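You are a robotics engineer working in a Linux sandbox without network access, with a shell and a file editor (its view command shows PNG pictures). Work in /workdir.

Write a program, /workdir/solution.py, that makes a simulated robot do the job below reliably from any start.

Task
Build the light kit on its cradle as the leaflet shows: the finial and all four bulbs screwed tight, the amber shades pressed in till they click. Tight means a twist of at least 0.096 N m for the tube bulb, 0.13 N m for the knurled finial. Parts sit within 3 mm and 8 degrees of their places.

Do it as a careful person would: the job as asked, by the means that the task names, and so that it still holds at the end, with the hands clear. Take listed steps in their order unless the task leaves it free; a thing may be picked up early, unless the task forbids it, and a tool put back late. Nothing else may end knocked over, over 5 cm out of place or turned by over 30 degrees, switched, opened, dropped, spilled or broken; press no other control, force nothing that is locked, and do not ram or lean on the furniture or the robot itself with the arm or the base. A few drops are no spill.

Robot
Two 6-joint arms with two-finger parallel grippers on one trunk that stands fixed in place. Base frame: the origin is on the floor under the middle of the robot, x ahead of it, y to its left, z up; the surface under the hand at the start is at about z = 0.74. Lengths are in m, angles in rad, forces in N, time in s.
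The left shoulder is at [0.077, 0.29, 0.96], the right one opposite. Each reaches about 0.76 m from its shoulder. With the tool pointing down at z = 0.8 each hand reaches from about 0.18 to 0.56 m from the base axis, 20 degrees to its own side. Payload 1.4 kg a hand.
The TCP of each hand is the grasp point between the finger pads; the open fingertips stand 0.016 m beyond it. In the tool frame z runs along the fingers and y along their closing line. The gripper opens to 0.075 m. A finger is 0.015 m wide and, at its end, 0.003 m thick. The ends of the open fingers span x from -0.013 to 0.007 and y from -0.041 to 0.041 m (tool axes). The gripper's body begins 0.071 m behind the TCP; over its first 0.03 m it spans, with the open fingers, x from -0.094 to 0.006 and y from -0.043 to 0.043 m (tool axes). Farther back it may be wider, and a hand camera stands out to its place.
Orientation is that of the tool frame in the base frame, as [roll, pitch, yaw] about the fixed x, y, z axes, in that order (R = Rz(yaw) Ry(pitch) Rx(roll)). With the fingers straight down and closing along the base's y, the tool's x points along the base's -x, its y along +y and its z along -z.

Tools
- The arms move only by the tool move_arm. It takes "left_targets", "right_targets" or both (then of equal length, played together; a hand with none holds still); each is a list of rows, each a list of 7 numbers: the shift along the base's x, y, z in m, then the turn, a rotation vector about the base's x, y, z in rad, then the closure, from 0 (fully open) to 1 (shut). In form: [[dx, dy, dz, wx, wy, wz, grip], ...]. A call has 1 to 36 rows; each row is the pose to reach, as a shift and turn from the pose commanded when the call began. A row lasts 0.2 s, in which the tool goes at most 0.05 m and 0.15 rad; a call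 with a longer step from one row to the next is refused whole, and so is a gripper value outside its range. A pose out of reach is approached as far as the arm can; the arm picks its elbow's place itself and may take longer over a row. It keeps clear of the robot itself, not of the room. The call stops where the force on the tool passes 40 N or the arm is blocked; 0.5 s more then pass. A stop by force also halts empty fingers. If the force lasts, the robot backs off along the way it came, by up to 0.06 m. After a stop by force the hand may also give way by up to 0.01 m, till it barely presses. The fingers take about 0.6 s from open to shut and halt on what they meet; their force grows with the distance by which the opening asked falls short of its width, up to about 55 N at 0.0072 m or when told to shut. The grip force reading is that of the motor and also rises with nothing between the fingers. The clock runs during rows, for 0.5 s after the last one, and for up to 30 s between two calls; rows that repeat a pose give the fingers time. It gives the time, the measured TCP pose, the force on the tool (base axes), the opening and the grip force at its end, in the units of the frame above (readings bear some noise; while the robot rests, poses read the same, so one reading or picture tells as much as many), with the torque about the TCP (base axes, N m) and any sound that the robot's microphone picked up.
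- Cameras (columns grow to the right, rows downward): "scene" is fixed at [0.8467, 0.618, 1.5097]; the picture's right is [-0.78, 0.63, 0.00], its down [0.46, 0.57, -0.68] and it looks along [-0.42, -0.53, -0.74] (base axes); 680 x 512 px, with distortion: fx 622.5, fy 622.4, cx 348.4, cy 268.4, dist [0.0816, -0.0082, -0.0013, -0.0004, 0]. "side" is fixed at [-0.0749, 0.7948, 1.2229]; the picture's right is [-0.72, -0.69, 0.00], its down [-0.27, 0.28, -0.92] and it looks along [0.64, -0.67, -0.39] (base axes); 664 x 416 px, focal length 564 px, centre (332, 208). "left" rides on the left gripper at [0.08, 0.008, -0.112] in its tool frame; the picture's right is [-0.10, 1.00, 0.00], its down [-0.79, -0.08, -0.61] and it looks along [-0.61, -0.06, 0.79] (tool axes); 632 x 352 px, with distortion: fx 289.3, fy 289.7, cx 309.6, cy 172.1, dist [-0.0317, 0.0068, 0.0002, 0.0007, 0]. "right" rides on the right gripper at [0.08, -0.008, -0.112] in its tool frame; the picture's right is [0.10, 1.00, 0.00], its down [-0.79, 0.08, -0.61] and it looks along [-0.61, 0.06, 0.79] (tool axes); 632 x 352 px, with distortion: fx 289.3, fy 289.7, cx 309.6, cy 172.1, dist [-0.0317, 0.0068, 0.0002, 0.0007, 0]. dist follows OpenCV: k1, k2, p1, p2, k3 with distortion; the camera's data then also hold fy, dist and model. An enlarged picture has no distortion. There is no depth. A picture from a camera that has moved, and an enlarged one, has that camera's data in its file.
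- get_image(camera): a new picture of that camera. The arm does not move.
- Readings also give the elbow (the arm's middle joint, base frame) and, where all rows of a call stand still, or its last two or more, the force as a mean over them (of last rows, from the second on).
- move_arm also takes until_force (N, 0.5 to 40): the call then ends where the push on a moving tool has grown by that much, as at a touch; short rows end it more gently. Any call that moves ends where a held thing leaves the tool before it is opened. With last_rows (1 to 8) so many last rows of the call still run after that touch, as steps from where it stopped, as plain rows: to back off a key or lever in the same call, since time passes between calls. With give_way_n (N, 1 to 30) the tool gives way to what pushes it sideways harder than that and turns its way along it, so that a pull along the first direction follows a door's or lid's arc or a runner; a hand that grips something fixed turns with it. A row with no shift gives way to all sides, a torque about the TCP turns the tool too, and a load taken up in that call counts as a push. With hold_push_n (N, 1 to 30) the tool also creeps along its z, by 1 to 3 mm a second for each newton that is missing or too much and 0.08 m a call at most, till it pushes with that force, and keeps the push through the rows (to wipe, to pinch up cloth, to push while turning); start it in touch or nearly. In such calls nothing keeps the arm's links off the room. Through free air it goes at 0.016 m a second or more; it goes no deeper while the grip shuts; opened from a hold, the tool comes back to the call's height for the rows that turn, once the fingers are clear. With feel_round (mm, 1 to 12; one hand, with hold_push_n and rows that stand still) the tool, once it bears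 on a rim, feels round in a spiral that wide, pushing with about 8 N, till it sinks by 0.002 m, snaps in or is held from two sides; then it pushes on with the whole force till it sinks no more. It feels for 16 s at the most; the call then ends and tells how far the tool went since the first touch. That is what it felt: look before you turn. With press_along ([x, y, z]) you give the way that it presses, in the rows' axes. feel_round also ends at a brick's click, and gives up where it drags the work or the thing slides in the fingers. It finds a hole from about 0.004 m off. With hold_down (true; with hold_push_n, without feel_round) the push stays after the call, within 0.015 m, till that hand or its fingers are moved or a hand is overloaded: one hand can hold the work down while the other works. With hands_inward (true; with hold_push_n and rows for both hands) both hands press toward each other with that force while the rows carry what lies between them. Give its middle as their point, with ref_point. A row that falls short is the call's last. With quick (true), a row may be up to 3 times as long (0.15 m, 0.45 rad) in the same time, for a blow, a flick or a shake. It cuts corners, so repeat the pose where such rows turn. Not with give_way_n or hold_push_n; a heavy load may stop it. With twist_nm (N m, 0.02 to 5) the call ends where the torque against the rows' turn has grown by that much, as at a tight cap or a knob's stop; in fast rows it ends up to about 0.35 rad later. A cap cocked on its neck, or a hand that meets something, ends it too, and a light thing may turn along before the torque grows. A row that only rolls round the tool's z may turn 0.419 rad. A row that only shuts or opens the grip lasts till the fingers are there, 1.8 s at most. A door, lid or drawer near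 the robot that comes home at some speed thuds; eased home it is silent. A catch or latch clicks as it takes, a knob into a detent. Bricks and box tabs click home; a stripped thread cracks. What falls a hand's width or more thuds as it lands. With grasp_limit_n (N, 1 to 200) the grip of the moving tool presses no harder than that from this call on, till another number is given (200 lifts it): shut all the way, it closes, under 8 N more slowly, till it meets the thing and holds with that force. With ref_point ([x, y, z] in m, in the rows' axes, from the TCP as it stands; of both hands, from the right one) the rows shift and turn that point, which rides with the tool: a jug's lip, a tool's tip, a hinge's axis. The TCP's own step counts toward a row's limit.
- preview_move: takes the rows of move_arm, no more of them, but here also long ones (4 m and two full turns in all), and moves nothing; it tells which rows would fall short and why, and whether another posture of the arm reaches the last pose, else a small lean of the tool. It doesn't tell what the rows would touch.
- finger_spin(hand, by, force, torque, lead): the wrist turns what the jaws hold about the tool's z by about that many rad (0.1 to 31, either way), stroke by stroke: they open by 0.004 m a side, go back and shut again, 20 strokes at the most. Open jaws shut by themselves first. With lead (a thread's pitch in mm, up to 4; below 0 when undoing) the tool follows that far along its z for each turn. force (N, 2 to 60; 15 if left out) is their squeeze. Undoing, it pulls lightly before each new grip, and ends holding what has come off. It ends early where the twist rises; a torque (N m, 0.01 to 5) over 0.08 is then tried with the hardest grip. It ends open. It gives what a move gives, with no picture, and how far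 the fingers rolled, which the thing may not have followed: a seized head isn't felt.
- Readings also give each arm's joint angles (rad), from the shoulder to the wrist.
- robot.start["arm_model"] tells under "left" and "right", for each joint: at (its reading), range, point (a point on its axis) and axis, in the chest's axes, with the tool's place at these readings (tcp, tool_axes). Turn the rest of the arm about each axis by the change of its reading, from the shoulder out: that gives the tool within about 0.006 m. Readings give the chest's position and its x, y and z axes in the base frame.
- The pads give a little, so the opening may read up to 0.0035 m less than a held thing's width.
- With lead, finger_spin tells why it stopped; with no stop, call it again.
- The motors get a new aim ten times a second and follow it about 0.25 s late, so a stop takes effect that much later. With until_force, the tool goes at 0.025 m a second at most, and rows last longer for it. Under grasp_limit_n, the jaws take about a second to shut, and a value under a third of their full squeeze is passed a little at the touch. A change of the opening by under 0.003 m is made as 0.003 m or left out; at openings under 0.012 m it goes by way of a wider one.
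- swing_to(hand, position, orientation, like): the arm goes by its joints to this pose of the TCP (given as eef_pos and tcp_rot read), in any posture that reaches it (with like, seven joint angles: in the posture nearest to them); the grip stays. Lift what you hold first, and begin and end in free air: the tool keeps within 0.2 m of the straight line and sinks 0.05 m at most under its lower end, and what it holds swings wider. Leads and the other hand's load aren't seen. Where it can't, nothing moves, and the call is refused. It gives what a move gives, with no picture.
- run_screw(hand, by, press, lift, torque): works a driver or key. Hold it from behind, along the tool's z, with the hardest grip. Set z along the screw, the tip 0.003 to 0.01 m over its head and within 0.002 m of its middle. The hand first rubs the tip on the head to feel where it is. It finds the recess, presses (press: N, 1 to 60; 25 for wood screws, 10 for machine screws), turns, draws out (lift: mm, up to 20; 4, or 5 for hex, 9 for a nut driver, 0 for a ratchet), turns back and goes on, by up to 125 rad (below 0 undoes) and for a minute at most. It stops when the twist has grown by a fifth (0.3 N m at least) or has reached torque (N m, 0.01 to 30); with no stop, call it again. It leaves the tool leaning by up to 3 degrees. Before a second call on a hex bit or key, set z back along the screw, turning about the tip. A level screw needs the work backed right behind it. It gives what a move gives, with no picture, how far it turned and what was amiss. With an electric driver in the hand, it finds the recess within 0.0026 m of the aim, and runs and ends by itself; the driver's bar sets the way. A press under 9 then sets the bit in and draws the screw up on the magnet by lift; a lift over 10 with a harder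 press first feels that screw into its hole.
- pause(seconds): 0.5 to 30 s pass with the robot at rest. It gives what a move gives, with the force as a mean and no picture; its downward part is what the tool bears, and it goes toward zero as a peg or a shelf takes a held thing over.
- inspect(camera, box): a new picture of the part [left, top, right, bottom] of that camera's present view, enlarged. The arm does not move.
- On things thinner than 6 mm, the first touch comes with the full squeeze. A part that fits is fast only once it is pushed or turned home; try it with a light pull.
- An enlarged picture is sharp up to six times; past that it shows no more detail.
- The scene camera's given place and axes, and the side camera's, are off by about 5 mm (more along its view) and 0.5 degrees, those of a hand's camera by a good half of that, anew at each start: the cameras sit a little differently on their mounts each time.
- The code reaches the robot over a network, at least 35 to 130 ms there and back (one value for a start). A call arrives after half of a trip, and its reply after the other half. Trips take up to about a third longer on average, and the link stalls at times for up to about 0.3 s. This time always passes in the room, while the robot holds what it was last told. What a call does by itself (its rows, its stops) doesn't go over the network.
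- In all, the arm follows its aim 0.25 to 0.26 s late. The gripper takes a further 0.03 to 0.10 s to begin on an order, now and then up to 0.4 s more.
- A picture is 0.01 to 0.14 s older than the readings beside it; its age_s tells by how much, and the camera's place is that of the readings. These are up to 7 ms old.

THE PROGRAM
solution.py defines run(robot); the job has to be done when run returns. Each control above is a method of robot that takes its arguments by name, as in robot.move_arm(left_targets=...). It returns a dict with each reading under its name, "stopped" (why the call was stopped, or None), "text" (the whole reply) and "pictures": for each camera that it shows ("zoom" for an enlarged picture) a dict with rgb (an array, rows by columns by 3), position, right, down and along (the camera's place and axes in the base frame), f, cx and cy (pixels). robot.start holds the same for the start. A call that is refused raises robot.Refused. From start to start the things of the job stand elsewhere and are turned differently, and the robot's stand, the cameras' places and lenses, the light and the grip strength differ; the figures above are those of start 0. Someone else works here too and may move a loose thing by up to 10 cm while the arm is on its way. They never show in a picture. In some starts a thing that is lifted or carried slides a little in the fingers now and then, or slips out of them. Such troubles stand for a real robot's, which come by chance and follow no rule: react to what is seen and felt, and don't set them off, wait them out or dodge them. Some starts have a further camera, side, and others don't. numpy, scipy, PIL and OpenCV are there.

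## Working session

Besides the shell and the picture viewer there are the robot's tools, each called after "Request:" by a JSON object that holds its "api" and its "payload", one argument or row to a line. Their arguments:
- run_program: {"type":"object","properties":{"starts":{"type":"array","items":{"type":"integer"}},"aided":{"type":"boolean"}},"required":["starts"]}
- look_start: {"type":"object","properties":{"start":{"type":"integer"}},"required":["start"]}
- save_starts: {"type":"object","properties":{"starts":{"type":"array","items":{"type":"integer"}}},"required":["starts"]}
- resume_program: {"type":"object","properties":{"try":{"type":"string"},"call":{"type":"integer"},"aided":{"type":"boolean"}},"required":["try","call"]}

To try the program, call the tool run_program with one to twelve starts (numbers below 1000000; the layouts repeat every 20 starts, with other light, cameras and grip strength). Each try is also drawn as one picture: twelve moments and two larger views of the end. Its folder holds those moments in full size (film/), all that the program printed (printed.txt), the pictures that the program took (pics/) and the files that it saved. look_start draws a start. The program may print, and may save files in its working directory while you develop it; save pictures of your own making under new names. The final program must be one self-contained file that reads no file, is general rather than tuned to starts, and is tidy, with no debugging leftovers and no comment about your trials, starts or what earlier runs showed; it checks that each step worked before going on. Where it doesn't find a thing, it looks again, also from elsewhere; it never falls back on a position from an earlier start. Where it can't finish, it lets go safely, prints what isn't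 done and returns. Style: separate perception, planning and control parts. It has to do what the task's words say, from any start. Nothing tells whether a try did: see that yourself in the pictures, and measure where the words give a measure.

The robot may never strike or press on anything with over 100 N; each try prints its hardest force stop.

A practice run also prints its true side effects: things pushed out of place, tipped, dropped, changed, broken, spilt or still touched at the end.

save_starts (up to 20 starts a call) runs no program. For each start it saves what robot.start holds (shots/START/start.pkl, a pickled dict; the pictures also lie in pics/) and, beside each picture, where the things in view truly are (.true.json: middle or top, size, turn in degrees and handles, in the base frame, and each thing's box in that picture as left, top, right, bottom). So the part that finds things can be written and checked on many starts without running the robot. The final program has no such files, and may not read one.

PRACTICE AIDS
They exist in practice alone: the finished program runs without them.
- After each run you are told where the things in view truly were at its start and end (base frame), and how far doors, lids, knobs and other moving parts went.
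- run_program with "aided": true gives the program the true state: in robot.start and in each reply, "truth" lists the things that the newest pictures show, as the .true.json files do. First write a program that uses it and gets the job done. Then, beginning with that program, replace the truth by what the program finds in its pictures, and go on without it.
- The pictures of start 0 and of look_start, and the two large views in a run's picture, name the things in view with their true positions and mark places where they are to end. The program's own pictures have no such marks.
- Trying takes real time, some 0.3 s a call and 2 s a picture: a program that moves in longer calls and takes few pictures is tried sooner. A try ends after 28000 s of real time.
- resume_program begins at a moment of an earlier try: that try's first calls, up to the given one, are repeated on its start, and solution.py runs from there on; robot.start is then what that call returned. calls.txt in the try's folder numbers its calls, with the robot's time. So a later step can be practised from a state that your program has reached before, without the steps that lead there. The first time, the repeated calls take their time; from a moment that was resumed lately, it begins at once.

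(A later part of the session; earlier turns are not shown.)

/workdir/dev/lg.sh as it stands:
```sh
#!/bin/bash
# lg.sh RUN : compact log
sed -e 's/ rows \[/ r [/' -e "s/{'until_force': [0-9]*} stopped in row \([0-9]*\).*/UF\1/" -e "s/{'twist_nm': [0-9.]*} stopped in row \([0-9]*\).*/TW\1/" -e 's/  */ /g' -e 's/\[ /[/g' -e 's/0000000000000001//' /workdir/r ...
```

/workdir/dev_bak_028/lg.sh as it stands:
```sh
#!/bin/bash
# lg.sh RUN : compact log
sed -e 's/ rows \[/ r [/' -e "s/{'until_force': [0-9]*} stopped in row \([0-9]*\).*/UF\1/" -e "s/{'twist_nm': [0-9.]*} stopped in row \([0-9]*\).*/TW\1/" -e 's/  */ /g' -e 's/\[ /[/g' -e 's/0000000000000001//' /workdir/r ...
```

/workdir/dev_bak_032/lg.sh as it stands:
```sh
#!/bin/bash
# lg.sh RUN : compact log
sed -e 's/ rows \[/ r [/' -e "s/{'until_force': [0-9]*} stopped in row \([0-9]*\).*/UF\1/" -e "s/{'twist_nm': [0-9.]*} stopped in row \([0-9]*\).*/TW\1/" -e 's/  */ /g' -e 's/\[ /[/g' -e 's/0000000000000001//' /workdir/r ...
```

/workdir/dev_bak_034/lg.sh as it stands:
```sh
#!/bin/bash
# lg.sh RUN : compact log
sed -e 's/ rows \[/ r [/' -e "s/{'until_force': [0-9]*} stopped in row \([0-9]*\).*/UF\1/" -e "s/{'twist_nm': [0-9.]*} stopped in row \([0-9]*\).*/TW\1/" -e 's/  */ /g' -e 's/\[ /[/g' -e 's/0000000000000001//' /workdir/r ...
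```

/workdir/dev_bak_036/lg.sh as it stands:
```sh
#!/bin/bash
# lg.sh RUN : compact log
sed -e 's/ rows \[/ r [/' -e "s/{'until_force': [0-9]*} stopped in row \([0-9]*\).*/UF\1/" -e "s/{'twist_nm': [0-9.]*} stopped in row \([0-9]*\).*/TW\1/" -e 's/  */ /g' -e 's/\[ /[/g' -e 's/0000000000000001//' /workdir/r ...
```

```bash
cd /workdir/dev; ./lg.sh 036_start101 200 | sed -n 1,125p | grep -v -e '^ rival' -e '^ lean' | cut -c1-180 | head -70; echo ......; ./lg.sh 036_start101 200 | sed -n 275,330p
```

```text
[2 3s] kit 0.4654880195733669 0.4298278573225769 [0.53 0.15 0.75] [0. 0. 3.]
[23 21s] mount [4.14 -1.67 -1.59 1.82 -0.8 -1.63]
[25 23s] rivals 1 1 0.55
[26 23s] rival cap [-140. -0. 0.] [0. 0. 1.] 1.11 0.69
[26 23s] fitted #7 cap [-140.1 0. 0.1] tilt [-0. 0.] sup 0.85
[26 23s] rivals 1 1 0.49
[27 23s] rival sleeve [-110. 194. 0.] [0. 0. 1.] 1.21 0.51
[27 23s] fitted #8 sleeve [-110.2 194. 0. ] tilt [-0. -0.] sup 0.99
[27 23s] rivals 1 1 0.48
[28 23s] rival sleeve [-110. 136. 0.] [0. 0. 1.] 1.10 0.73
[28 23s] fitted #9 sleeve [-110.3 136. 0. ] tilt [-0. -0.] sup 0.99
[28 23s] rivals 1 1 0.46
[29 23s] rival cup [70. -180. 0.] [0. 0. 1.] 0.92 0.85
[29 23s] fitted #10 cup [70.4 -180.4 -0.2] tilt [0. 0.] sup 0.83
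[29 23s] rivals 1 1 0.38
[30 23s] rival finial [-140. -68. 0.] [0. 0. 1.] 0.70 0.57
[30 23s] fitted #11 finial [-140. -68.2 0. ] tilt [0. 0.] sup 0.69
[30 23s] rivals 1 0 0.35
[30 23s] rivals 1 1 0.35
[31 23s] rival shade [-25. 175. 0.] [0. 0. 1.] 0.64 0.02
[31 23s] fitted #12 shade [-25.6 174.8 -0.3] tilt [0. -0.] sup 0.86
[31 23s] rivals 1 1 0.30
[32 23s] rival bulb [-110. -189. 3.] [0. 0. 1.] 0.71 -0.25
[32 23s] fitted #13 bulb [-109.7 -188.7 3.1] tilt [0. 0.] sup 0.86
[32 23s] rivals 1 1 0.25
[33 23s] rival neck [-140. 68. 0.] [0. 0. 1.] 0.47 0.34
[33 23s] fitted #14 neck [-140.1 67.9 -0. ] tilt [-0. -0.] sup 0.72
[33 23s] rivals 1 1 0.24
[34 23s] rival bulb [-110. -252. 3.] [0. 0. 1.] 0.68 0.45
[34 23s] fitted #15 bulb [-109.7 -251.7 3.1] tilt [0. 0.] sup 0.82
[34 23s] rivals 1 0 0.22
[34 23s] rivals 1 0 0.20
[34 23s] rivals 1 1 0.20
[35 23s] rival shade [69. 175. 0.] [0. 0. 1.] 0.52 -0.09
[35 23s] fitted #16 shade [69. 174.9 -0.2] tilt [0. 0.] sup 0.77
[35 23s] rivals 1 0 0.20
[35 23s] rivals 1 0 0.20
[37 38s] rivals 1 1 0.52
[38 38s] rival sleeve [-110. 252. 0.] [0. 0. 1.] 1.16 0.45
[38 38s] fitted #18 sleeve [-110.1 251.9 0. ] tilt [-0. -0.] sup 0.99
[38 38s] rivals 1 1 0.51
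[39 38s] rival sleeve [-110. 310. 0.] [0. 0. 1.] 1.19 0.83
[39 38s] fitted #19 sleeve [-110.2 309.7 -0. ] tilt [-0. -0.] sup 0.99
[39 38s] rivals 1 1 0.32
[40 38s] rival shade [-26. 270. 0.] [0. 0. 1.] 0.71 0.74
[40 38s] fitted #20 shade [-25.8 269.6 -0.3] tilt [0. 0.] sup 0.88
[40 38s] rivals 1 0 0.17
[42 48s] rivals 1 1 0.50
[43 48s] rival bulb [-109. -125. 3.] [0. 0. 1.] 0.97 0.77
[43 48s] fitted #22 bulb [-109.6 -125.2 3.1] tilt [0. -0.] sup 0.86
[43 48s] rivals 1 1 0.46
[44 48s] rival cup [71. -270. 0.] [0. 0. 1.] 0.93 0.38
[44 48s] fitted #23 cup [70.6 -270.1 -0.2] tilt [-0. -0.] sup 0.83
[44 48s] rivals 1 1 0.44
[45 48s] rival cup [-19. -180. 0.] [0. 0. 1.] 0.97 0.69
[45 48s] fitted #24 cup [-19.7 -180.1 -0.1] tilt [-0. 0.] sup 0.80
[45 48s] rivals 1 1 0.42
[46 48s] rival cup [-20. -270. 0.] [0. 0. 1.] 0.82 0.70
[46 48s] fitted #25 cup [-19.8 -270.1 -0.1] tilt [-0. 0.] sup 0.81
[48 56s] rivals 1 0 0.24
[50 60s] rivals 1 1 0.19
[51 60s] rival shade [69. 269. 0.] [0. 0. 1.] 0.56 0.73
[51 60s] fitted #28 shade [69. 269.7 -0.2] tilt [0. 0.] sup 0.81
[55 69s] rivals 5 5 0.19
[56 69s] rival bulb [-133. -384. 16.] [0.56 0.83 0. ] 0.16 0.10
[56 69s] rival bulb [-119. -304. 16.] [0.53 -0.85 0. ] 0.22 0.12
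[56 69s] rival bulb [-103. -352. 7.] [0.37 -0.93 0. ] 0.14 -0.08
[56 69s] rival bulb [-83. -299. 16.] [-0.28 -0.96 0. ] 0.07 0.02
[56 69s] rival bulb [-68. -389. 16.] [-0.48 0.88 0. ] 0.43 -0.00
[56 69s] lean bulb [-89. -362. 22.] [-0.38 0.92 -0.1 ] 0.08 0.38
......
[538 760s] seen #125 bulb [-123.6 -306. 5.4] tilt [0.27 -0.16 0.95] sup 0.41
[538 760s] line [-1.31 1.88 -3.14 7.46 17.22 0.86]
[545 767s] held #126 bulb [-126. -303.2 35. ] tilt [0.29 -0.16 0.94] sup 0.42
[552 776s] over #128 bulb [74.8 -74.1 88.4] tilt [-0.3 -0.1] sup 0.53
[554 778s] down #128 bulb [75.5 -72. 74.1] tilt [-0.6 -0.1] sup 0.53
[556 778s] sits #129 bulb [76.4 -70.9 73.5] tilt [-0.9 -0.4] sup 0.65
[562 787s] look 130 left 615 pts 0.53 bulb0.13
[562 787s] unseen #130 bulb [74.2 -74.2 76.2] tilt [0. 0.] sup 0.13
Setback: the bulb isn't where it should be
[567 793s] rivals 1 0 0.16
[567 793s] rivals 1 0 0.11
[567 793s] rivals 1 0 0.11
[570 798s] rival bulb [68. -73. 84.] [0. 0. 1.] 0.38 0.00
[570 798s] lean bulb [66. -77. 85.] [-0.05 0.21 0.98] 0.46 0.00
[570 798s] fitted #133 bulb [67.5 -74.1 83.8] tilt [0. 0.] sup nan
[572 807s] rivals 4 4 0.15
[573 807s] rival bulb [-186. 40. 16.] [-0.18 -0.98 0. ] 0.16 -0.29
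[573 807s] rival bulb [-188. -23. 16.] [-0.28 0.96 0. ] 0.37 -0.15
[573 807s] rival bulb [-188. 10. 16.] [-0.05 -1. 0. ] 0.19 -0.89
[573 807s] rival bulb [-197. -48. 16.] [-0. 1. 0.] 0.36 -0.10
[573 807s] lean bulb [-207. -28. 4.] [-0.12 0.58 0.81] 0.08 0.01
[573 807s] lean bulb [-188. -24. 15.] [-0.28 0.96 0.07] 0.33 -0.13
[573 807s] rivals 2 0 0.13
[573 807s] rivals 2 1 0.13
[574 807s] rival bulb [-42. -62. 16.] [0.02 -1. 0. ] 0.29 0.14
[574 807s] lean bulb [-38. -60. 14.] [-0.24 -0.97 0.07] 0.11 0.20
[574 807s] rivals 1 0 0.12
[574 807s] rivals 2 1 0.11
[575 807s] rival bulb [68. 44. 16.] [0.99 0.14 0. ] 0.21 0.07
[575 807s] lean bulb [77. 39. 5.] [0.62 0.46 0.63] 0.24 0.06
[575 807s] rivals 1 0 0.11
[575 807s] rivals 1 0 0.11
[575 807s] rivals 1 0 0.11
[577 820s] rivals 1 0 0.12
[579 825s] rivals 3 1 0.14
[579 825s] rivals 2 1 0.12
[580 825s] rival bulb [99. 98. 3.] [0. 0. 1.] 0.20 0.09
[580 825s] lean bulb [118. 92. 30.] [-0.07 0.69 0.72] 0.23 0.45
[580 825s] rivals 2 1 0.11
[580 825s] rivals 1 0 0.11
[580 825s] rivals 1 1 0.11
[581 825s] rival bulb [62. 42. 3.] [0. 0. 1.] 0.10 -0.05
[581 825s] lean bulb [59. 46. 5.] [0.35 0.05 0.94] 0.13 0.09
[583 834s] rivals 2 1 0.13
[584 834s] rival bulb [-45. -59. 16.] [-0.09 -1. 0. ] 0.15 0.17
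[584 834s] lean bulb [-39. -65. 8.] [-0.45 -0.86 0.25] 0.08 0.24
[584 834s] rivals 1 1 0.13
[585 834s] rival bulb [61. 43. 16.] [0.99 0.1 0. ] 0.20 0.11
[585 834s] lean bulb [61. 41. 11.] [0.95 0.22 0.24] 0.15 0.12
[585 834s] rivals 2 0 0.11
[585 834s] rivals 1 0 0.11
[585 834s] rivals 1 0 0.10
[585 834s] rivals 1 0 0.10
[587 842s] rivals 1 0 0.13
[587 842s] rivals 2 1 0.11
[588 842s] rival bulb [-122. -335. 16.] [0.39 0.92 0. ] 0.26 0.50
```

```bash
cd /workdir/runs/036_start101; ls | head -20; ls film; cat /workdir/dev/show.py
```

```text
calls.txt
ck0092.pkl
ck0119.pkl
ck0260.pkl
ck0292.pkl
ck0308.pkl
ck0343.pkl
ck0386.pkl
ck0414.pkl
ck0443.pkl
ck0475.pkl
ck0503.pkl
ck0531.pkl
ck0563.pkl
ck0768.pkl
ck0877.pkl
ck0965.pkl
ck1021.pkl
ck1078.pkl
ck1135.pkl
00_0s.png
01_82s.png
02_184s.png
03_300s.png
04_558s.png
05_831s.png
06_1142s.png
07_1564s.png
08_1942s.png
09_2195s.png
10_2349s.png
11_2491s.png
import sys,cv2,numpy as np
ims=[]; half=False
for a in sys.argv[1:]:
    if a=='-z': half=True
    elif 'start' in a: d=a
    else: ims.append(cv2.imread(f'/workdir/runs/{d}/look{int(a):03d}.jpg'))
if half:
    ims=[i[:,-632:] for i in ims]; ims+=[ims[0]*0]*(len(ims)%2); ims=[np.hstack(ims[k:k+2]) for k in range(0,len(ims),2)]
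im=np.vstack([i if i.shape[1]>700 else np.hstack([i,i*0]) for i in ims])
cv2.imwrite('/workdir/tmp/a.png',cv2.resize(im,None,fx=.8,fy=.8,interpolation=cv2.INTER_AREA))
```

```bash
cd /workdir/dev; ./lg.sh 036_start101 200 | sed -n 71,124p | grep -v -e 'rivals' | cut -c1-160 | grep -n -e fitted -e missing -e PLAN; ./lg.sh 036_start101 200 | sed -n 268,276p; python3 show.py 036_start101 124 125 126 129 130
```

```text
2:[56 69s] fitted #31 bulb [-67.7 -387.7 17.4] tilt [-0.5 0.87 -0.04] sup 0.40
23:[66 98s] fitted #34 bulb [-110.9 -313.4 2.9] tilt [0. -0.] sup 0.44
30:[68 98s] fitted #35 bulb [-124.9 -304.4 5.9] tilt [0.32 -0.21 0.92] sup 0.49
31:[68 98s] missing []
32:[68 98s] PLAN cap left [-140. -0.] c0.49 h5 l15 b14 -25/15 -15/15 [-115. 85.]
[526 746s] l 5 r [-77.87 74.87 81.92] F [0.5 0. -0.2] T [0.01 0.02 0.02] w 25.0 g 16 UF5
[527 747s] l 1 r [-77.77 74.67 81.79] F [-0.1 0.4 0.2] T [-0.04 -0.06 -0.01] w 25.0 g 16 UF1
[527 747s] down #122 sleeve [-73.1 73.9 49.1] tilt [-0.2 0. ] sup 0.55
[531 749s] seen #123 sleeve [-73.7 74.4 49.5] tilt [-0.7 0.1] sup 0.77
Done: near left sleeve
[531 749s] PLAN far right bulb left [-124. -305.][0.28 -0.18 0.94] c1.79 h46 l55 b5 -33/35 -20/55 [-80. 35.]
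[534 756s] seen #124 bulb [-123. -305.7 5.2] tilt [0.26 -0.17 0.95] sup 0.74
[538 760s] seen #125 bulb [-123.6 -306. 5.4] tilt [0.27 -0.16 0.95] sup 0.41
[538 760s] line [-1.31 1.88 -3.14 7.46 17.22 0.86]
```

View /workdir/tmp/a.png

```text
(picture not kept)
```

```bash
cd /workdir/dev; ./lg.sh 036_start101 200 | sed -n 44,104p | cut -c1-120; python3 show.py 036_start101 21 26 29 34 35
```

```text
[39 38s] rivals 1 1 0.32
[40 38s] rival shade [-26. 270. 0.] [0. 0. 1.] 0.71 0.74
[40 38s] fitted #20 shade [-25.8 269.6 -0.3] tilt [0. 0.] sup 0.88
[40 38s] rivals 1 0 0.17
[42 48s] rivals 1 1 0.50
[43 48s] rival bulb [-109. -125. 3.] [0. 0. 1.] 0.97 0.77
[43 48s] fitted #22 bulb [-109.6 -125.2 3.1] tilt [0. -0.] sup 0.86
[43 48s] rivals 1 1 0.46
[44 48s] rival cup [71. -270. 0.] [0. 0. 1.] 0.93 0.38
[44 48s] fitted #23 cup [70.6 -270.1 -0.2] tilt [-0. -0.] sup 0.83
[44 48s] rivals 1 1 0.44
[45 48s] rival cup [-19. -180. 0.] [0. 0. 1.] 0.97 0.69
[45 48s] fitted #24 cup [-19.7 -180.1 -0.1] tilt [-0. 0.] sup 0.80
[45 48s] rivals 1 1 0.42
[46 48s] rival cup [-20. -270. 0.] [0. 0. 1.] 0.82 0.70
[46 48s] fitted #25 cup [-19.8 -270.1 -0.1] tilt [-0. 0.] sup 0.81
[48 56s] rivals 1 0 0.24
[50 60s] rivals 1 1 0.19
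[51 60s] rival shade [69. 269. 0.] [0. 0. 1.] 0.56 0.73
[51 60s] fitted #28 shade [69. 269.7 -0.2] tilt [0. 0.] sup 0.81
[55 69s] rivals 5 5 0.19
[56 69s] rival bulb [-133. -384. 16.] [0.56 0.83 0. ] 0.16 0.10
[56 69s] rival bulb [-119. -304. 16.] [0.53 -0.85 0. ] 0.22 0.12
[56 69s] rival bulb [-103. -352. 7.] [0.37 -0.93 0. ] 0.14 -0.08
[56 69s] rival bulb [-83. -299. 16.] [-0.28 -0.96 0. ] 0.07 0.02
[56 69s] rival bulb [-68. -389. 16.] [-0.48 0.88 0. ] 0.43 -0.00
[56 69s] lean bulb [-89. -362. 22.] [-0.38 0.92 -0.1 ] 0.08 0.38
[56 69s] lean bulb [-126. -276. 29.] [0.41 -0.89 -0.22] 0.03 0.41
[56 69s] fitted #31 bulb [-67.7 -387.7 17.4] tilt [-0.5 0.87 -0.04] sup 0.40
[56 69s] rivals 2 0 0.17
[56 69s] rivals 3 0 0.15
[56 69s] rivals 2 0 0.14
[56 69s] rivals 2 1 0.14
[56 69s] rivals 4 4 0.13
[57 69s] rival bulb [-116. -339. 16.] [0.88 0.48 0. ] 0.06 -0.05
[57 69s] rival bulb [-115. -305. 3.] [0. 0. 1.] 0.22 0.26
[57 69s] rival bulb [-91. -365. 16.] [-0.32 0.95 0. ] 0.16 0.50
[57 69s] rival bulb [-107. -342. 7.] [0.62 -0.78 0. ] 0.07 -0.17
[57 69s] lean bulb [-83. -343. 7.] [-0.56 0.75 0.35] 0.04 0.64
[57 69s] lean bulb [-118. -309. 7.] [-0.11 0.51 0.86] 0.08 0.63
[57 69s] rivals 2 1 0.12
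[58 69s] rival bulb [-188. 24. 16.] [0.16 -0.99 0. ] 0.12 -1.62
[58 69s] lean bulb [-181. 6. 4.] [0.36 -0.31 0.88] 0.13 -0.33
[58 69s] rivals 2 1 0.12
[58 69s] rivals 1 1 0.12
[59 69s] rival bulb [78. 63. 16.] [-0.94 -0.35 0. ] 0.09 0.30
[59 69s] lean bulb [61. 59. 32.] [-0.8 -0.54 -0.26] 0.21 0.41
[59 69s] rivals 1 0 0.11
[59 69s] rivals 1 1 0.11
[60 69s] rival bulb [-40. 56. 16.] [-0.24 0.97 0. ] 0.27 0.24
[60 69s] lean bulb [-46. 49. 28.] [-0.26 0.95 -0.19] 0.33 0.32
[60 69s] rivals 1 0 0.10
[62 89s] rivals 2 1 0.12
[62 89s] rivals 1 0 0.12
[62 89s] rivals 1 1 0.11
[63 89s] rival bulb [68. 49. 16.] [0.89 0.46 0. ] 0.21 -0.02
[63 89s] lean bulb [54. 41. 17.] [0.8 0.6 -0.02] 0.23 0.05
[65 98s] rivals 4 4 0.24
[66 98s] rival bulb [-109. -314. 3.] [0. 0. 1.] 0.56 0.67
[66 98s] rival bulb [-125. -306. 16.] [0.86 -0.52 0. ] 0.23 0.64
[66 98s] rival bulb [-44. -355. 16.] [-0.86 0.51 0. ] 0.32 0.51
```

View /workdir/tmp/a.png

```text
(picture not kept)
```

```bash
cd /workdir/dev; sed -n 260,480p s3_vision.py
```

```text
    strength = edge_strength(view, outline, widest + 1)
    before, here, after = strength[:, :-2], strength[:, 1:-1], strength[:, 2:]
    offsets = np.arange(-widest, widest + 1)
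    share = np.abs(offsets) / np.ceil(reach)[:, None]
    merit = ((here >= before) & (here > after) & (share <= 1)) * np.sqrt(np.maximum(here, 0)) * np.exp(-share ** 2)
    best = np.arange(len(outline)), merit.argmax(1)
    a, b, c = before[best], here[best], after[best]
    offset = offsets[best[1]] + np.clip(0.5 * (a - c) / np.minimum(a - 2 * b + c, -1e-6), -0.5, 0.5)
    return offset, np.clip((b - 2.5) / 6, 0, 1) * (merit[best] > 0)


def best_shift(view, outline, doubt):
    """The shift in the picture that lays the outline best on edges; `doubt` is the shift's covariance in pixels.

    A shift far beyond that doubt is taken only where it is much better.
    """
    gx, gy = (cv2.Sobel(view.smooth, cv2.CV_32F, *d, scale=1 / 8) for d in ((1, 0), (0, 1)))
    reach = 2 * int(np.clip(1.5 * np.sqrt(doubt.diagonal().max()), 30, 80))
    stride = reach // 30
    pad = ((reach, reach), (reach, reach), (0, 0))
    gx, gy = (np.pad(cv2.blur(g, (stride + 1, stride + 1)) * (stride + 1) ** 0.5, pad) for g in (gx, gy))
    total = 0
    for k in np.linspace(0, len(outline) - 1, min(len(outline), 400)).astype(int):
        u, v = np.round(outline.pixels[k]).astype(int)
        window = np.s_[v:v + 2 * reach + 1:stride, u:u + 2 * reach + 1:stride]
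        change = gx[window] * outline.normals[k, 0] + gy[window] * outline.normals[k, 1]
        total = total + np.clip(change @ unit(outline.step[k]) if outline.known[k] else 0.5 * norm(change), -4, 8)
    shifts = np.stack(np.meshgrid(*[np.arange(-reach, reach + 1, stride)] * 2), -1).reshape(-1, 2)
    unlikely = ((shifts @ np.linalg.inv(doubt + np.eye(2) * stride ** 2)) * shifts).sum(1)
    return shifts[np.argmax(total.ravel() * np.maximum(np.exp(-unlikely / 30), 0.6))]


def pixel_rays(view):
    """The rays of every second pixel, and a function that spreads a value for each of them over the picture."""
    pixels = np.stack(np.meshgrid(*(np.arange(0, size, 2) for size in view.size)), -1)
    return view.rays(pixels.reshape(-1, 2)), lambda values: cv2.resize(
        np.float32(values).reshape(pixels.shape[:2]), view.size.tolist())


def open_parts(view, solids, hidden):
    """A picture that is 1 where neither the solids nor the function `hidden` fill the view, else 0."""
    rays, picture = pixel_rays(view)
    filled = hidden(view, view.eye + 0.25 * rays)
    for solid in solids:
        filled[solid.trace(view.eye, rays)[0]] = True
    return cv2.erode(picture(~filled), np.ones((5, 5)))


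def strange_parts(view, board, mask):
    """A picture that is 1 where the hue is not that of the board, or of the table beside it, else 0."""
    rays, picture = pixel_rays(view)
    ground = ground_points(view.eye, rays, board)
    on_board, near_board = (picture(board.covers(ground, margin)) > 0.5 for margin in (0, 0.02))
    hue = np.log(view.smooth + 10)
    hue -= hue.mean(2, keepdims=True)
    strange = np.ones(mask.shape, np.float32)
    for zone in (on_board, ~on_board):
        if len(usual := hue[zone & near_board & (mask > 0.5)]):
            strange[zone] = np.clip(norm(hue[zone] - np.median(usual, 0)) / 0.1 - 1, 0, 1)
    return cv2.morphologyEx(strange, cv2.MORPH_OPEN, np.ones((5, 5)))


class Patch:
    """The pixels of a view that show neither the ground nor a known thing."""

    def __init__(self, view, board, mask):
        pixels = np.argwhere(mask[::6, ::6] > 0.5)[:, ::-1] * 6
        strange = strange_parts(view, board, mask)[pixels[:, 1], pixels[:, 0]]
        self.eye, self.rays, self.gain = view.eye, view.rays(pixels), (2 * strange - 1) / (strange.sum() + 50)

    def share(self, solid, motions):
        """How much of it a solid covers after each of a stack of motions, less the ground that it covers."""
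        return np.array([self.gain[Solid(solid.kind, at).trace(self.eye, self.rays)[0]].sum()
                         for at in motions @ solid.pose])


def climb(guess, level, sigma, sizes, merit):
    """The solid near a guess that a function of (solid, motions, size of the search) rates highest.

    It is sought at random in rounds of some sizes. It rests on a level, or may stay over that if `sigma` lets it rise.
    """
    chance = np.random.default_rng(0)
    for size in sizes:
        twists = size * sigma * np.vstack([np.zeros(6), chance.normal(size=(150, 6))])
        motions = shifted(hinge(guess.middle, twists[:, 3:]), twists[:, :3])
        found = guess.shape.lowest(motions @ guess.pose) - level
        kept = np.maximum(found, 0) * (sigma[2] > 0)
        motions = shifted(motions, np.outer(kept - found, UP))
        guess = Solid(guess.kind, motions[np.argmax(merit(guess, motions, size) - 3 * kept)] @ guess.pose)
    return guess


def sample(picture, pixels):
    return cv2.remap(picture, pixels.astype(np.float32), None, cv2.INTER_NEAREST)


def likeness(view, outline, motions, blur, mask=None):
    """How like the outline the picture is, up to 1, after each of a stack of motions.

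    Colours are compared `blur` pixels to either side of it, and only where `mask` is 1.
    """
    if not len(outline):
        return np.zeros(len(motions))
    pixels = view.project(carry(motions, outline.points))
    before, after = (view.colours(pixels + side * blur * outline.normals) for side in (-1, 1))
    signed, size = ((after - before) * unit(outline.step)).sum(2), norm(after - before)
    tint = np.log((before + after + 40) / (2 * outline.before + outline.step + 40))
    shade = tint.mean(2)
    alike = np.exp(-(shade / 0.7) ** 2 - (norm(tint - shade[..., None]) / 0.45) ** 2)
    agreement = (2 * signed - size) * np.where(2 * signed > size, alike, 1)
    merit = np.where(outline.known, agreement, 0.5 * size) / (size + 20)
    seen = view.inside(pixels) * 1.0
    if mask is not None:
        seen *= sample(mask, pixels)
    return (np.maximum(merit, -0.3) * seen).sum(1) / (0.7 * seen.sum(1) + 0.3 * len(outline) + 10)


def sharpness(view, outline, motions, blur, clear):
    """How many points of the outline lie on edges of any brightness after each of a stack of motions; and of how many.

    Edges count more where the hue changes (toward amber, into a `clear` thing) and where the motions move them.
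    """
    if not len(outline):
        return 0, 0
    pixels = view.project(carry(motions, outline.points))
    across, along = blur * outline.normals, blur * outline.normals[:, ::-1] * (1, -1)
    before, after, left, right = (view.colours(pixels + offset) for offset in (-across, across, -along, along))
    tint, expected = np.log((after + 15) / (before + 15)), np.log1p(outline.step / (outline.before + 15))
    if clear:
        hue = np.maximum(0.7 * (tint[..., 0] - tint[..., 2]) * np.sign(expected[:, 0] - expected[:, 2]), 0)
    else:
        hue = norm(tint - tint.mean(2, keepdims=True)) + 0.04
    size = norm(after - before)
    merit = np.maximum(size - 2 * norm(right - left), 0) / (size + 15) * (0.2 + 0.8 * hue / (hue + 0.08))
    travel = pixels - pixels.mean(0)
    moving = np.abs((travel * outline.normals).sum(2)).sum(0) / (norm(travel).sum(0) + 1e-9)
    crowding = np.maximum(1 - norm(outline.pixels[:, None] - outline.pixels) / 4, 0).sum(1)
    weight = view.inside(pixels) * (0.3 + 0.7 * moving) / crowding
    return (merit * weight).sum(1), weight.sum(1)


def grid(low, high, step):
    """Spots on the ground that fill a rectangle."""
    x, y = (np.arange(a + step / 2, b, step) for a, b in zip(low, high))
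    return np.stack(np.meshgrid(x, y, 0.0), -1).reshape(-1, 3)


def shifts_within(reach, step):
    """A stack of level shifts."""
    return pose(p=grid([-reach - step / 2] * 2, [reach + step / 2] * 2, step))


def rest_poses(kind, fallen):
    """The poses in which a kind of part can be found over the origin; only the upright one unless it has fallen."""
    shape, upright = SHAPES[kind], pose(p=UP * HOLDER_FLOOR * (kind == "bulb"))
    directions = range(96, 270 if shape.ends_alike else 456, 12)
    lying = [shape.resting(0 * UP, np.pi / 2, a * DEG) for a in directions]
    return [upright] + fallen * (lying + [shape.resting(0 * UP, np.pi)] * (kind in ("cap", "cup", "shade")))


def scan(view, mask, strange, kind, rests, region, ground):
    """Poses within a rectangle, and how well the view shows a thing of some kind in each.

    The thing has to stand out in the picture `strange`. The function `ground` tells the height under spots.
    """
    tile, step = 0.06, (2.5 if len(rests) == 1 or SHAPES[kind].radius < 0.015 else 4) * MM
    poses, scores, offsets = [np.eye(4)[None]], [[0]], grid([-tile / 2] * 2, [tile / 2] * 2, step)
    for centre, level, rest in itertools.product(grid(region[0], np.add(region[1], tile / 2), tile), (0, TABLE), rests):
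        solid = Solid(kind, shifted(rest, centre + UP * level))
        shifts = offsets[(ground(centre + offsets) == level) & ((centre + offsets)[:, :2] < region[1]).all(1)]
        if not len(shifts) or not view.inside(view.project(solid.middle), -60):
            continue
        body = view.project(shifts[:, None] + solid.middle + 0.8 * (solid.points[::5] - solid.middle))
        filling = sample(strange * mask, body).sum(1) / (0.7 * sample(mask, body).sum(1) + 0.1 * body.shape[1])
        shifts, filling = shifts[filling > 0.5], np.minimum(filling[filling > 0.5], 1)
        if len(shifts):
            under = Board(pose(p=centre + (0, 10 * (level < 0), 0)))
            outline = predict_outline(view, [solid], [solid], under, spacing=1200 * step, margin=-40)
            outline.known[:] = True
            poses.append(shifted(solid.pose, shifts))
            scores.append(filling * likeness(view, outline, pose(p=shifts), 600 * step, mask))
    return np.vstack(poses), np.concatenate(scores)


class Guesses:
    """The results of scans of one view for some kinds of parts."""

    def __init__(self, scans):
        self.kinds = np.array([kind for kind, (_, scores) in scans.items() for _ in scores[scores > 0.1]], str)
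        self.poses = np.vstack([np.zeros((0, 4, 4))] + [poses[scores > 0.1] for poses, scores in scans.values()])
        self.scores = np.concatenate([[]] + [scores[scores > 0.1] for _, scores in scans.values()])
        self.radii, heights = np.reshape([(SHAPES[kind].radius, SHAPES[kind].height) for kind in self.kinds], (-1, 2)).T
        self.middles = self.poses[:, :3, 3] + self.poses[:, :3, 2] * heights[:, None] / 2
        self.bounds = np.hypot(self.radii, heights / 2)

    def like(self, solid):
        return (self.kinds == solid.kind) & (norm(self.middles - solid.middle) < 1.2 * self.radii) & \
            (self.poses[:, :3, 2] @ solid.axis > 0.8)

    def drop(self, solid):
        self.scores[self.like(solid)] = 0

    def explain(self, view, mask):
        """Weakens the guesses whose middles lie where a mask is 0."""
        columns, rows = np.clip(view.project(self.middles), 0, view.size - 1).astype(int).T
        self.scores *= 0.3 + 0.7 * mask[rows, columns]

    def rivals(self, view, kinds):
        """The best guess of some kinds, followed by other good ones for the same patch of the view."""
        scores, rivals = self.scores * np.isin(self.kinds, kinds), []
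        if scores.max(initial=0) > 0.1:
            best, least = scores.argmax(), 0.6 * scores.max()
            apart = norm(np.cross(self.middles - view.eye, unit(self.middles[best] - view.eye)))
            scores[apart > 0.5 * (self.bounds + self.bounds[best])] = 0
            while len(rivals) < 5 and scores.max() > least:
                rivals.append(Solid(str(self.kinds[scores.argmax()]), self.poses[scores.argmax()]))
                scores[self.like(rivals[-1])] = 0
        return rivals
```

```bash
cd /workdir/dev; ./lg.sh 036_start101 200 | grep -n -e fitted -e missing -e audit | tail -12; grep -n -i "40 N\|force" /workdir/runs/036_start102/calls.txt | head -5; grep -n "passe\|40" /workdir/runs/036_start102/log.txt | grep -i "force" | head; grep -c . /workdir/runs/036_start102/log.txt; grep -n Setback /workdir/runs/036_start10[23]/log.txt /workdir/runs/036_start9[2-68]/log.txt /workdir/runs/036_start100/log.txt
```

```text
643:[1050 1713s] fitted #236 bulb [-45.4 51.4 16.2] tilt [-0.03 1. -0.01] sup 0.29
698:[1077 1788s] missing ['bulb']
791:[1134 1938s] missing ['bulb']
823:[1163 2006s] fitted #273 bulb [-45.5 51.5 16.3] tilt [-0.05 1. -0.01] sup 0.35
880:[1190 2080s] missing ['bulb']
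908:[1218 2139s] fitted #292 bulb [-44.9 51. 15.5] tilt [-0.08 1. 0.01] sup 0.32
974:[1247 2214s] missing ['bulb']
1003:[1276 2273s] fitted #311 bulb [-44.8 50.8 15.1] tilt [-0.05 1. 0.02] sup 0.37
1038:[1289 2310s] fitted #316 bulb [-21.1 -140. 6.1] tilt [-0.46 0.78 0.42] sup nan
1066:[1303 2345s] missing ['bulb']
1100:[1333 2403s] fitted #331 bulb [-45.4 51.3 16.2] tilt [-0.05 1. -0.01] sup 0.33
1164:[1362 2480s] missing ['bulb']
100:[124 144s] l 5 rows [  3.1   -9.14 115.13] F [ 0.1 -0.6  0.5] T [-0.03 -0.35 -0.01] w 20.8 g 54  stops so far: 1, the hardest at 40 N stopped in row 5 (left hand): the force on the tool passed its limit at 40 N (the readings are from after the stop); the commanded pose is now the mea
103:[137 155s] l 2 rows [ -4.91  -5.64 116.23] F [-0.9  0.9 -0.6] T [ 0.   -0.04 -0.03] w 20.8 g 53 {'until_force': 4} stops so far: 1, the hardest at 40 N stopped in row 2 (left hand): the force on the tool changed by as much as was asked; the commanded pose now lies on the row's line, as far along as th
104:[138 156s] l 1 rows [ -3.85  -6.5  115.7 ] F [-1.4  0.6 -1.8] T [-0.02  0.   -0.02] w 20.8 g 53 {'until_force': 4} stops so far: 1, the hardest at 40 N stopped in row 1 (left hand): the force on the tool changed by as much as was asked; the commanded pose now lies on the row's line, as far along as th
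111:[155 170s] l 1 rows [  0.48  -8.48 115.04] F [ 0.3  0.9 -0.6] T [-0.01  0.01  0.  ] w 20.8 g 53 {'until_force': 4} stops so far: 1, the hardest at 40 N stopped in row 1 (left hand): the force on the tool changed by as much as was asked; the commanded pose now lies on the row's line, as far along as th
174:[399 543s] l 5 rows [-81.07  75.87  63.85] F [0.4 0.5 1. ] T [ 0.    0.04 -0.01] w 56.5 g 15 {'until_force': 4} stops so far: 1, the hardest at 40 N stopped in row 5 (left hand): the force on the tool changed by as much as was asked; the commanded pose now lies on the row's line, as far along as th
192:[426 574s] l 5 rows [ 69.01 -72.98  82.07] F [-0.6  0.  -0.4] T [0.   0.01 0.01] w 25.2 g 13 {'until_force': 4} stops so far: 1, the hardest at 40 N stopped in row 5 (left hand): the force on the tool changed by as much as was asked; the commanded pose now lies on the row's line, as far along as th
204:[450 602s] l 5 rows [68.87 74.66 82.11] F [-0.2  0.1  1.3] T [ 0.   -0.02  0.02] w 25.3 g 13 {'until_force': 4} stops so far: 1, the hardest at 40 N stopped in row 5 (left hand): the force on the tool changed by as much as was asked; the commanded pose now lies on the row's line, as far along as th
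215:[478 632s] l 5 rows [-75.75 -73.12 116.1 ] F [-0.1  0.2  0.5] T [ 0.01 -0.04  0.02] w 25.1 g 14 {'until_force': 4} stops so far: 1, the hardest at 40 N stopped in row 3 (left hand): the force on the tool changed by as much as was asked; the commanded pose now lies on the row's line, as far along as th
216:[479 634s] l 5 rows [-77.56 -71.99  80.89] F [-0.9 -0.5  0.6] T [ 0.   -0.02  0.03] w 25.1 g 14 {'until_force': 4} stops so far: 1, the hardest at 40 N stopped in row 5 (left hand): the force on the tool changed by as much as was asked; the commanded pose now lies on the row's line, as far along as th
217:[480 635s] l 1 rows [-77.11 -71.6   81.17] F [ 0.9 -0.3  0.6] T [ 0.   -0.01 -0.02] w 25.1 g 13 {'until_force': 4} stops so far: 1, the hardest at 40 N stopped in row 1 (left hand): the force on the tool changed by as much as was asked; the commanded pose now lies on the row's line, as far along as th
434
/workdir/runs/036_start103/log.txt:118:Setback: the neck left the fingers
/workdir/runs/036_start103/log.txt:470:Setback: the shade left the fingers
/workdir/runs/036_start103/log.txt:519:Setback: the shade isn't where it should be
/workdir/runs/036_start103/log.txt:534:Setback: the shade left the fingers
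/workdir/runs/036_start94/log.txt:75:Setback: the cap isn't where it should be
/workdir/runs/036_start95/log.txt:192:Setback: the cup left the fingers
/workdir/runs/036_start95/log.txt:234:Setback: a part has been moved
/workdir/runs/036_start95/log.txt:302:Setback: the left hand is off its line
/workdir/runs/036_start96/log.txt:76:Setback: the cap left the fingers
/workdir/runs/036_start98/log.txt:226:Setback: the sleeve doesn't go down onto the near right sleeve
/workdir/runs/036_start100/log.txt:176:Setback: the cup left the fingers
```

View /workdir/runs/036_start101/film/06_1142s.png

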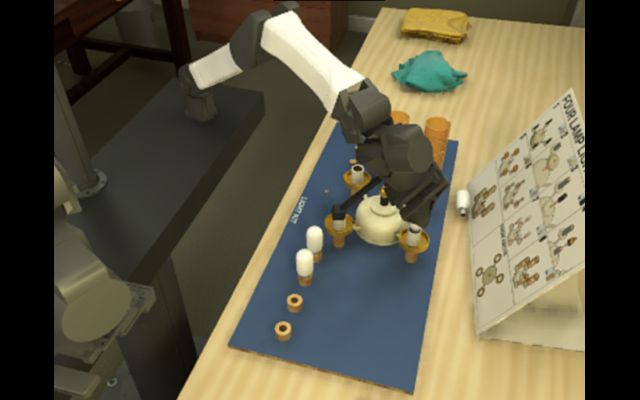

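```bash
cd /workdir/dev; sed -e 's/stops so far: 1, the hardest at 40 N//' /workdir/runs/036_start102/log.txt | sed -n 88,135p | sed -e 's/  */ /g' | cut -c1-230
```

```text
[93 105s] held #38 neck [-141.1 68.7 36.4] tilt [ 0.2 -0.1] sup 0.98
[100 113s] over #40 neck [ -0.1 -0.7 103.6] tilt [ 0.2 -0.1] sup 1.00
[102 116s] down #40 neck [ 1.7 -1.3 65.5] tilt [-0.1 -0. ] sup 1.00
[106 118s] seen #41 neck [ 0.8 -0. 66.1] tilt [-0.4 0.2] sup 0.95
Done: neck
[106 118s] checkpoint 
[106 118s] PLAN finial left [-140. -68.] c0.71 h9 l25 b11 -35/25 -20/25 [-120. 85.]
[109 123s] seen #42 finial [-140.5 -67.7 -0. ] tilt [-0. 0.] sup 0.65
[112 127s] JUMP finial 0.28>0.23 [2. 0. 0. 0. 0. 0.]
[113 127s] seen #43 finial [-139.7 -68.3 -0. ] tilt [-0. -0.] sup 0.38
[113 127s] line [1.87 0.06 0.01 3.04 1.95 3.93]
[119 133s] held #44 finial [-141.9 -67.5 33.5] tilt [ 0.9 -0.5] sup 0.61
[124 144s] l 5 rows [ 3.1 -9.14 115.13] F [ 0.1 -0.6 0.5] T [-0.03 -0.35 -0.01] w 20.8 g 54 stopped in row 5 (left hand): the force on the tool passed its limit at 40 N (the readings are from after the stop); the commanded pose is
[129 148s] unsettled [-1.94 0.03 1.15 2.06 7.38 2.77] [-16.96 6.65 -1.5 31.1 74.83 -2.96]
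[136 154s] over #46 finial [ 0.7 -0.6 102.8] tilt [-0.1 0.1] sup 0.66
[137 155s] l 2 rows [ -4.91 -5.64 116.23] F [-0.9 0.9 -0.6] T [ 0. -0.04 -0.03] w 20.8 g 53 {'until_force': 4} stopped in row 2 (left hand): the force on the tool changed by as much as was asked; the commanded pose now lies on the
[138 156s] l 1 rows [ -3.85 -6.5 115.7 ] F [-1.4 0.6 -1.8] T [-0.02 0. -0.02] w 20.8 g 53 {'until_force': 4} stopped in row 1 (left hand): the force on the tool changed by as much as was asked; the commanded pose now lies on the r
[138 156s] down #46 finial [-3.4 0.2 96.6] tilt [ 0.6 -0.3] sup 0.66
[140 156s] sits #47 finial [-3.6 3.1 96.6] tilt [ 0.8 -0.7] sup 0.66
[148 164s] l 1 rows [ 1.95 -12.13 119.9 ] F [ 1. -1.3 -0.9] T [-0.12 -0.16 0.01] w 20.8 g 52 left hand out of reach, approached as far as the arm can: row 1 (row 1: joint 4 at its end (1 is at the shoulder); short by 0.007 m and 0
[149 165s] l 1 rows [ -0.55 -10.14 121.8 ] F [ 2. -1.3 -1.2] T [-0.1 -0.16 -0.02] w 20.8 g 53 left hand out of reach, approached as far as the arm can: row 1 (row 1: joint 4 at its end (1 is at the shoulder); short by 0.004 m and 
[149 165s] unsettled [-0.37 1.17 4.94 2.5 6.54 11.24] [0. 0. 0. 0. 0. 0.]
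[152 167s] over #49 finial [ 0.3 -1. 102.3] tilt [-0.4 0.3] sup 0.74
[155 170s] l 1 rows [ 0.48 -8.48 115.04] F [ 0.3 0.9 -0.6] T [-0.01 0.01 0. ] w 20.8 g 53 {'until_force': 4} stopped in row 1 (left hand): the force on the tool changed by as much as was asked; the commanded pose now lies on the r
[155 170s] down #49 finial [ 1.5 -0.7 95.7] tilt [-0.5 0. ] sup 0.74
[157 170s] look 50 left 1095 pts 0.49 sleeve0.10 sleeve0.24
[157 170s] sits #50 finial [-1.9 0.2 96.3] tilt [ 0.4 -0.4] sup 0.72
[164 183s] seen #51 finial [ 0.4 -0.4 95.4] tilt [0.7 0.1] sup 0.95
[164 183s] PLAN finial left [ 0. -0.] c0.52 h9 l15 b10 -20/14 -20/15 [-125. 90.]
[167 189s] seen #52 finial [ 0.3 -0.4 94.9] tilt [ 0.2 -0.1] sup 0.96
[171 194s] seen #53 finial [ 0.4 -0.3 94.8] tilt [-0. 0.] sup 0.88
[171 194s] line [ 0.56 -0.87 -2.8 -5.82 -3.44 -1.63]
[174 202s] stroke 214.0 twist 0.02 0.00 w 20.5 z 95.0 sup 0.77
[183 221s] stroke 214.0 twist 0.05 0.00 w 20.4 z 94.3 sup 0.79
[192 240s] stroke 215.0 twist 0.05 0.00 w 20.4 z 93.6 sup 0.81
[201 258s] stroke 214.0 twist 0.02 0.00 w 20.2 z 92.8 sup 0.82
[210 278s] stroke 214.0 twist 0.01 0.00 w 20.2 z 92.1 sup 0.82
[219 296s] stroke 214.0 twist 0.01 0.00 w 20.3 z 91.3 sup 0.80
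[228 315s] stroke 214.0 twist 0.01 0.00 w 20.4 z 90.6 sup 0.79
[237 333s] stroke 214.0 twist 0.02 0.00 w 20.5 z 89.8 sup 0.79
[246 352s] stroke 214.0 twist 0.04 0.00 w 20.3 z 88.8 sup 0.80
[254 369s] l 24 rows [ -1.85 -1.18 105.23] F [0.8 0.2 0. ] T [-0.03 0.06 -0.01] w 20.2 g 52 {'twist_nm': 0.14} stopped in row 20 (left hand): the torque grew by the amount asked; the commanded pose is now the measured one
0.07 0.14 0.22 0.30 0.30 0.36 [260 374s] stroke 144.0 twist 0.36 0.36 w 20.3 z 88.6 sup 0.83
Done: finial
[265 383s] checkpoint 
[265 383s] PLAN far right cup left [ -20. -270.] c1.44 h8 l40 b13 -85/40 -25/40 [-75. -50.]
[268 392s] JUMP cup 0.44>0.33 [ 0. -4. 0. 0. 0. 0.]
[269 392s] seen #64 cup [ -20.1 -270.4 -0.2] tilt [ 0.1 -0.2] sup 0.74
```

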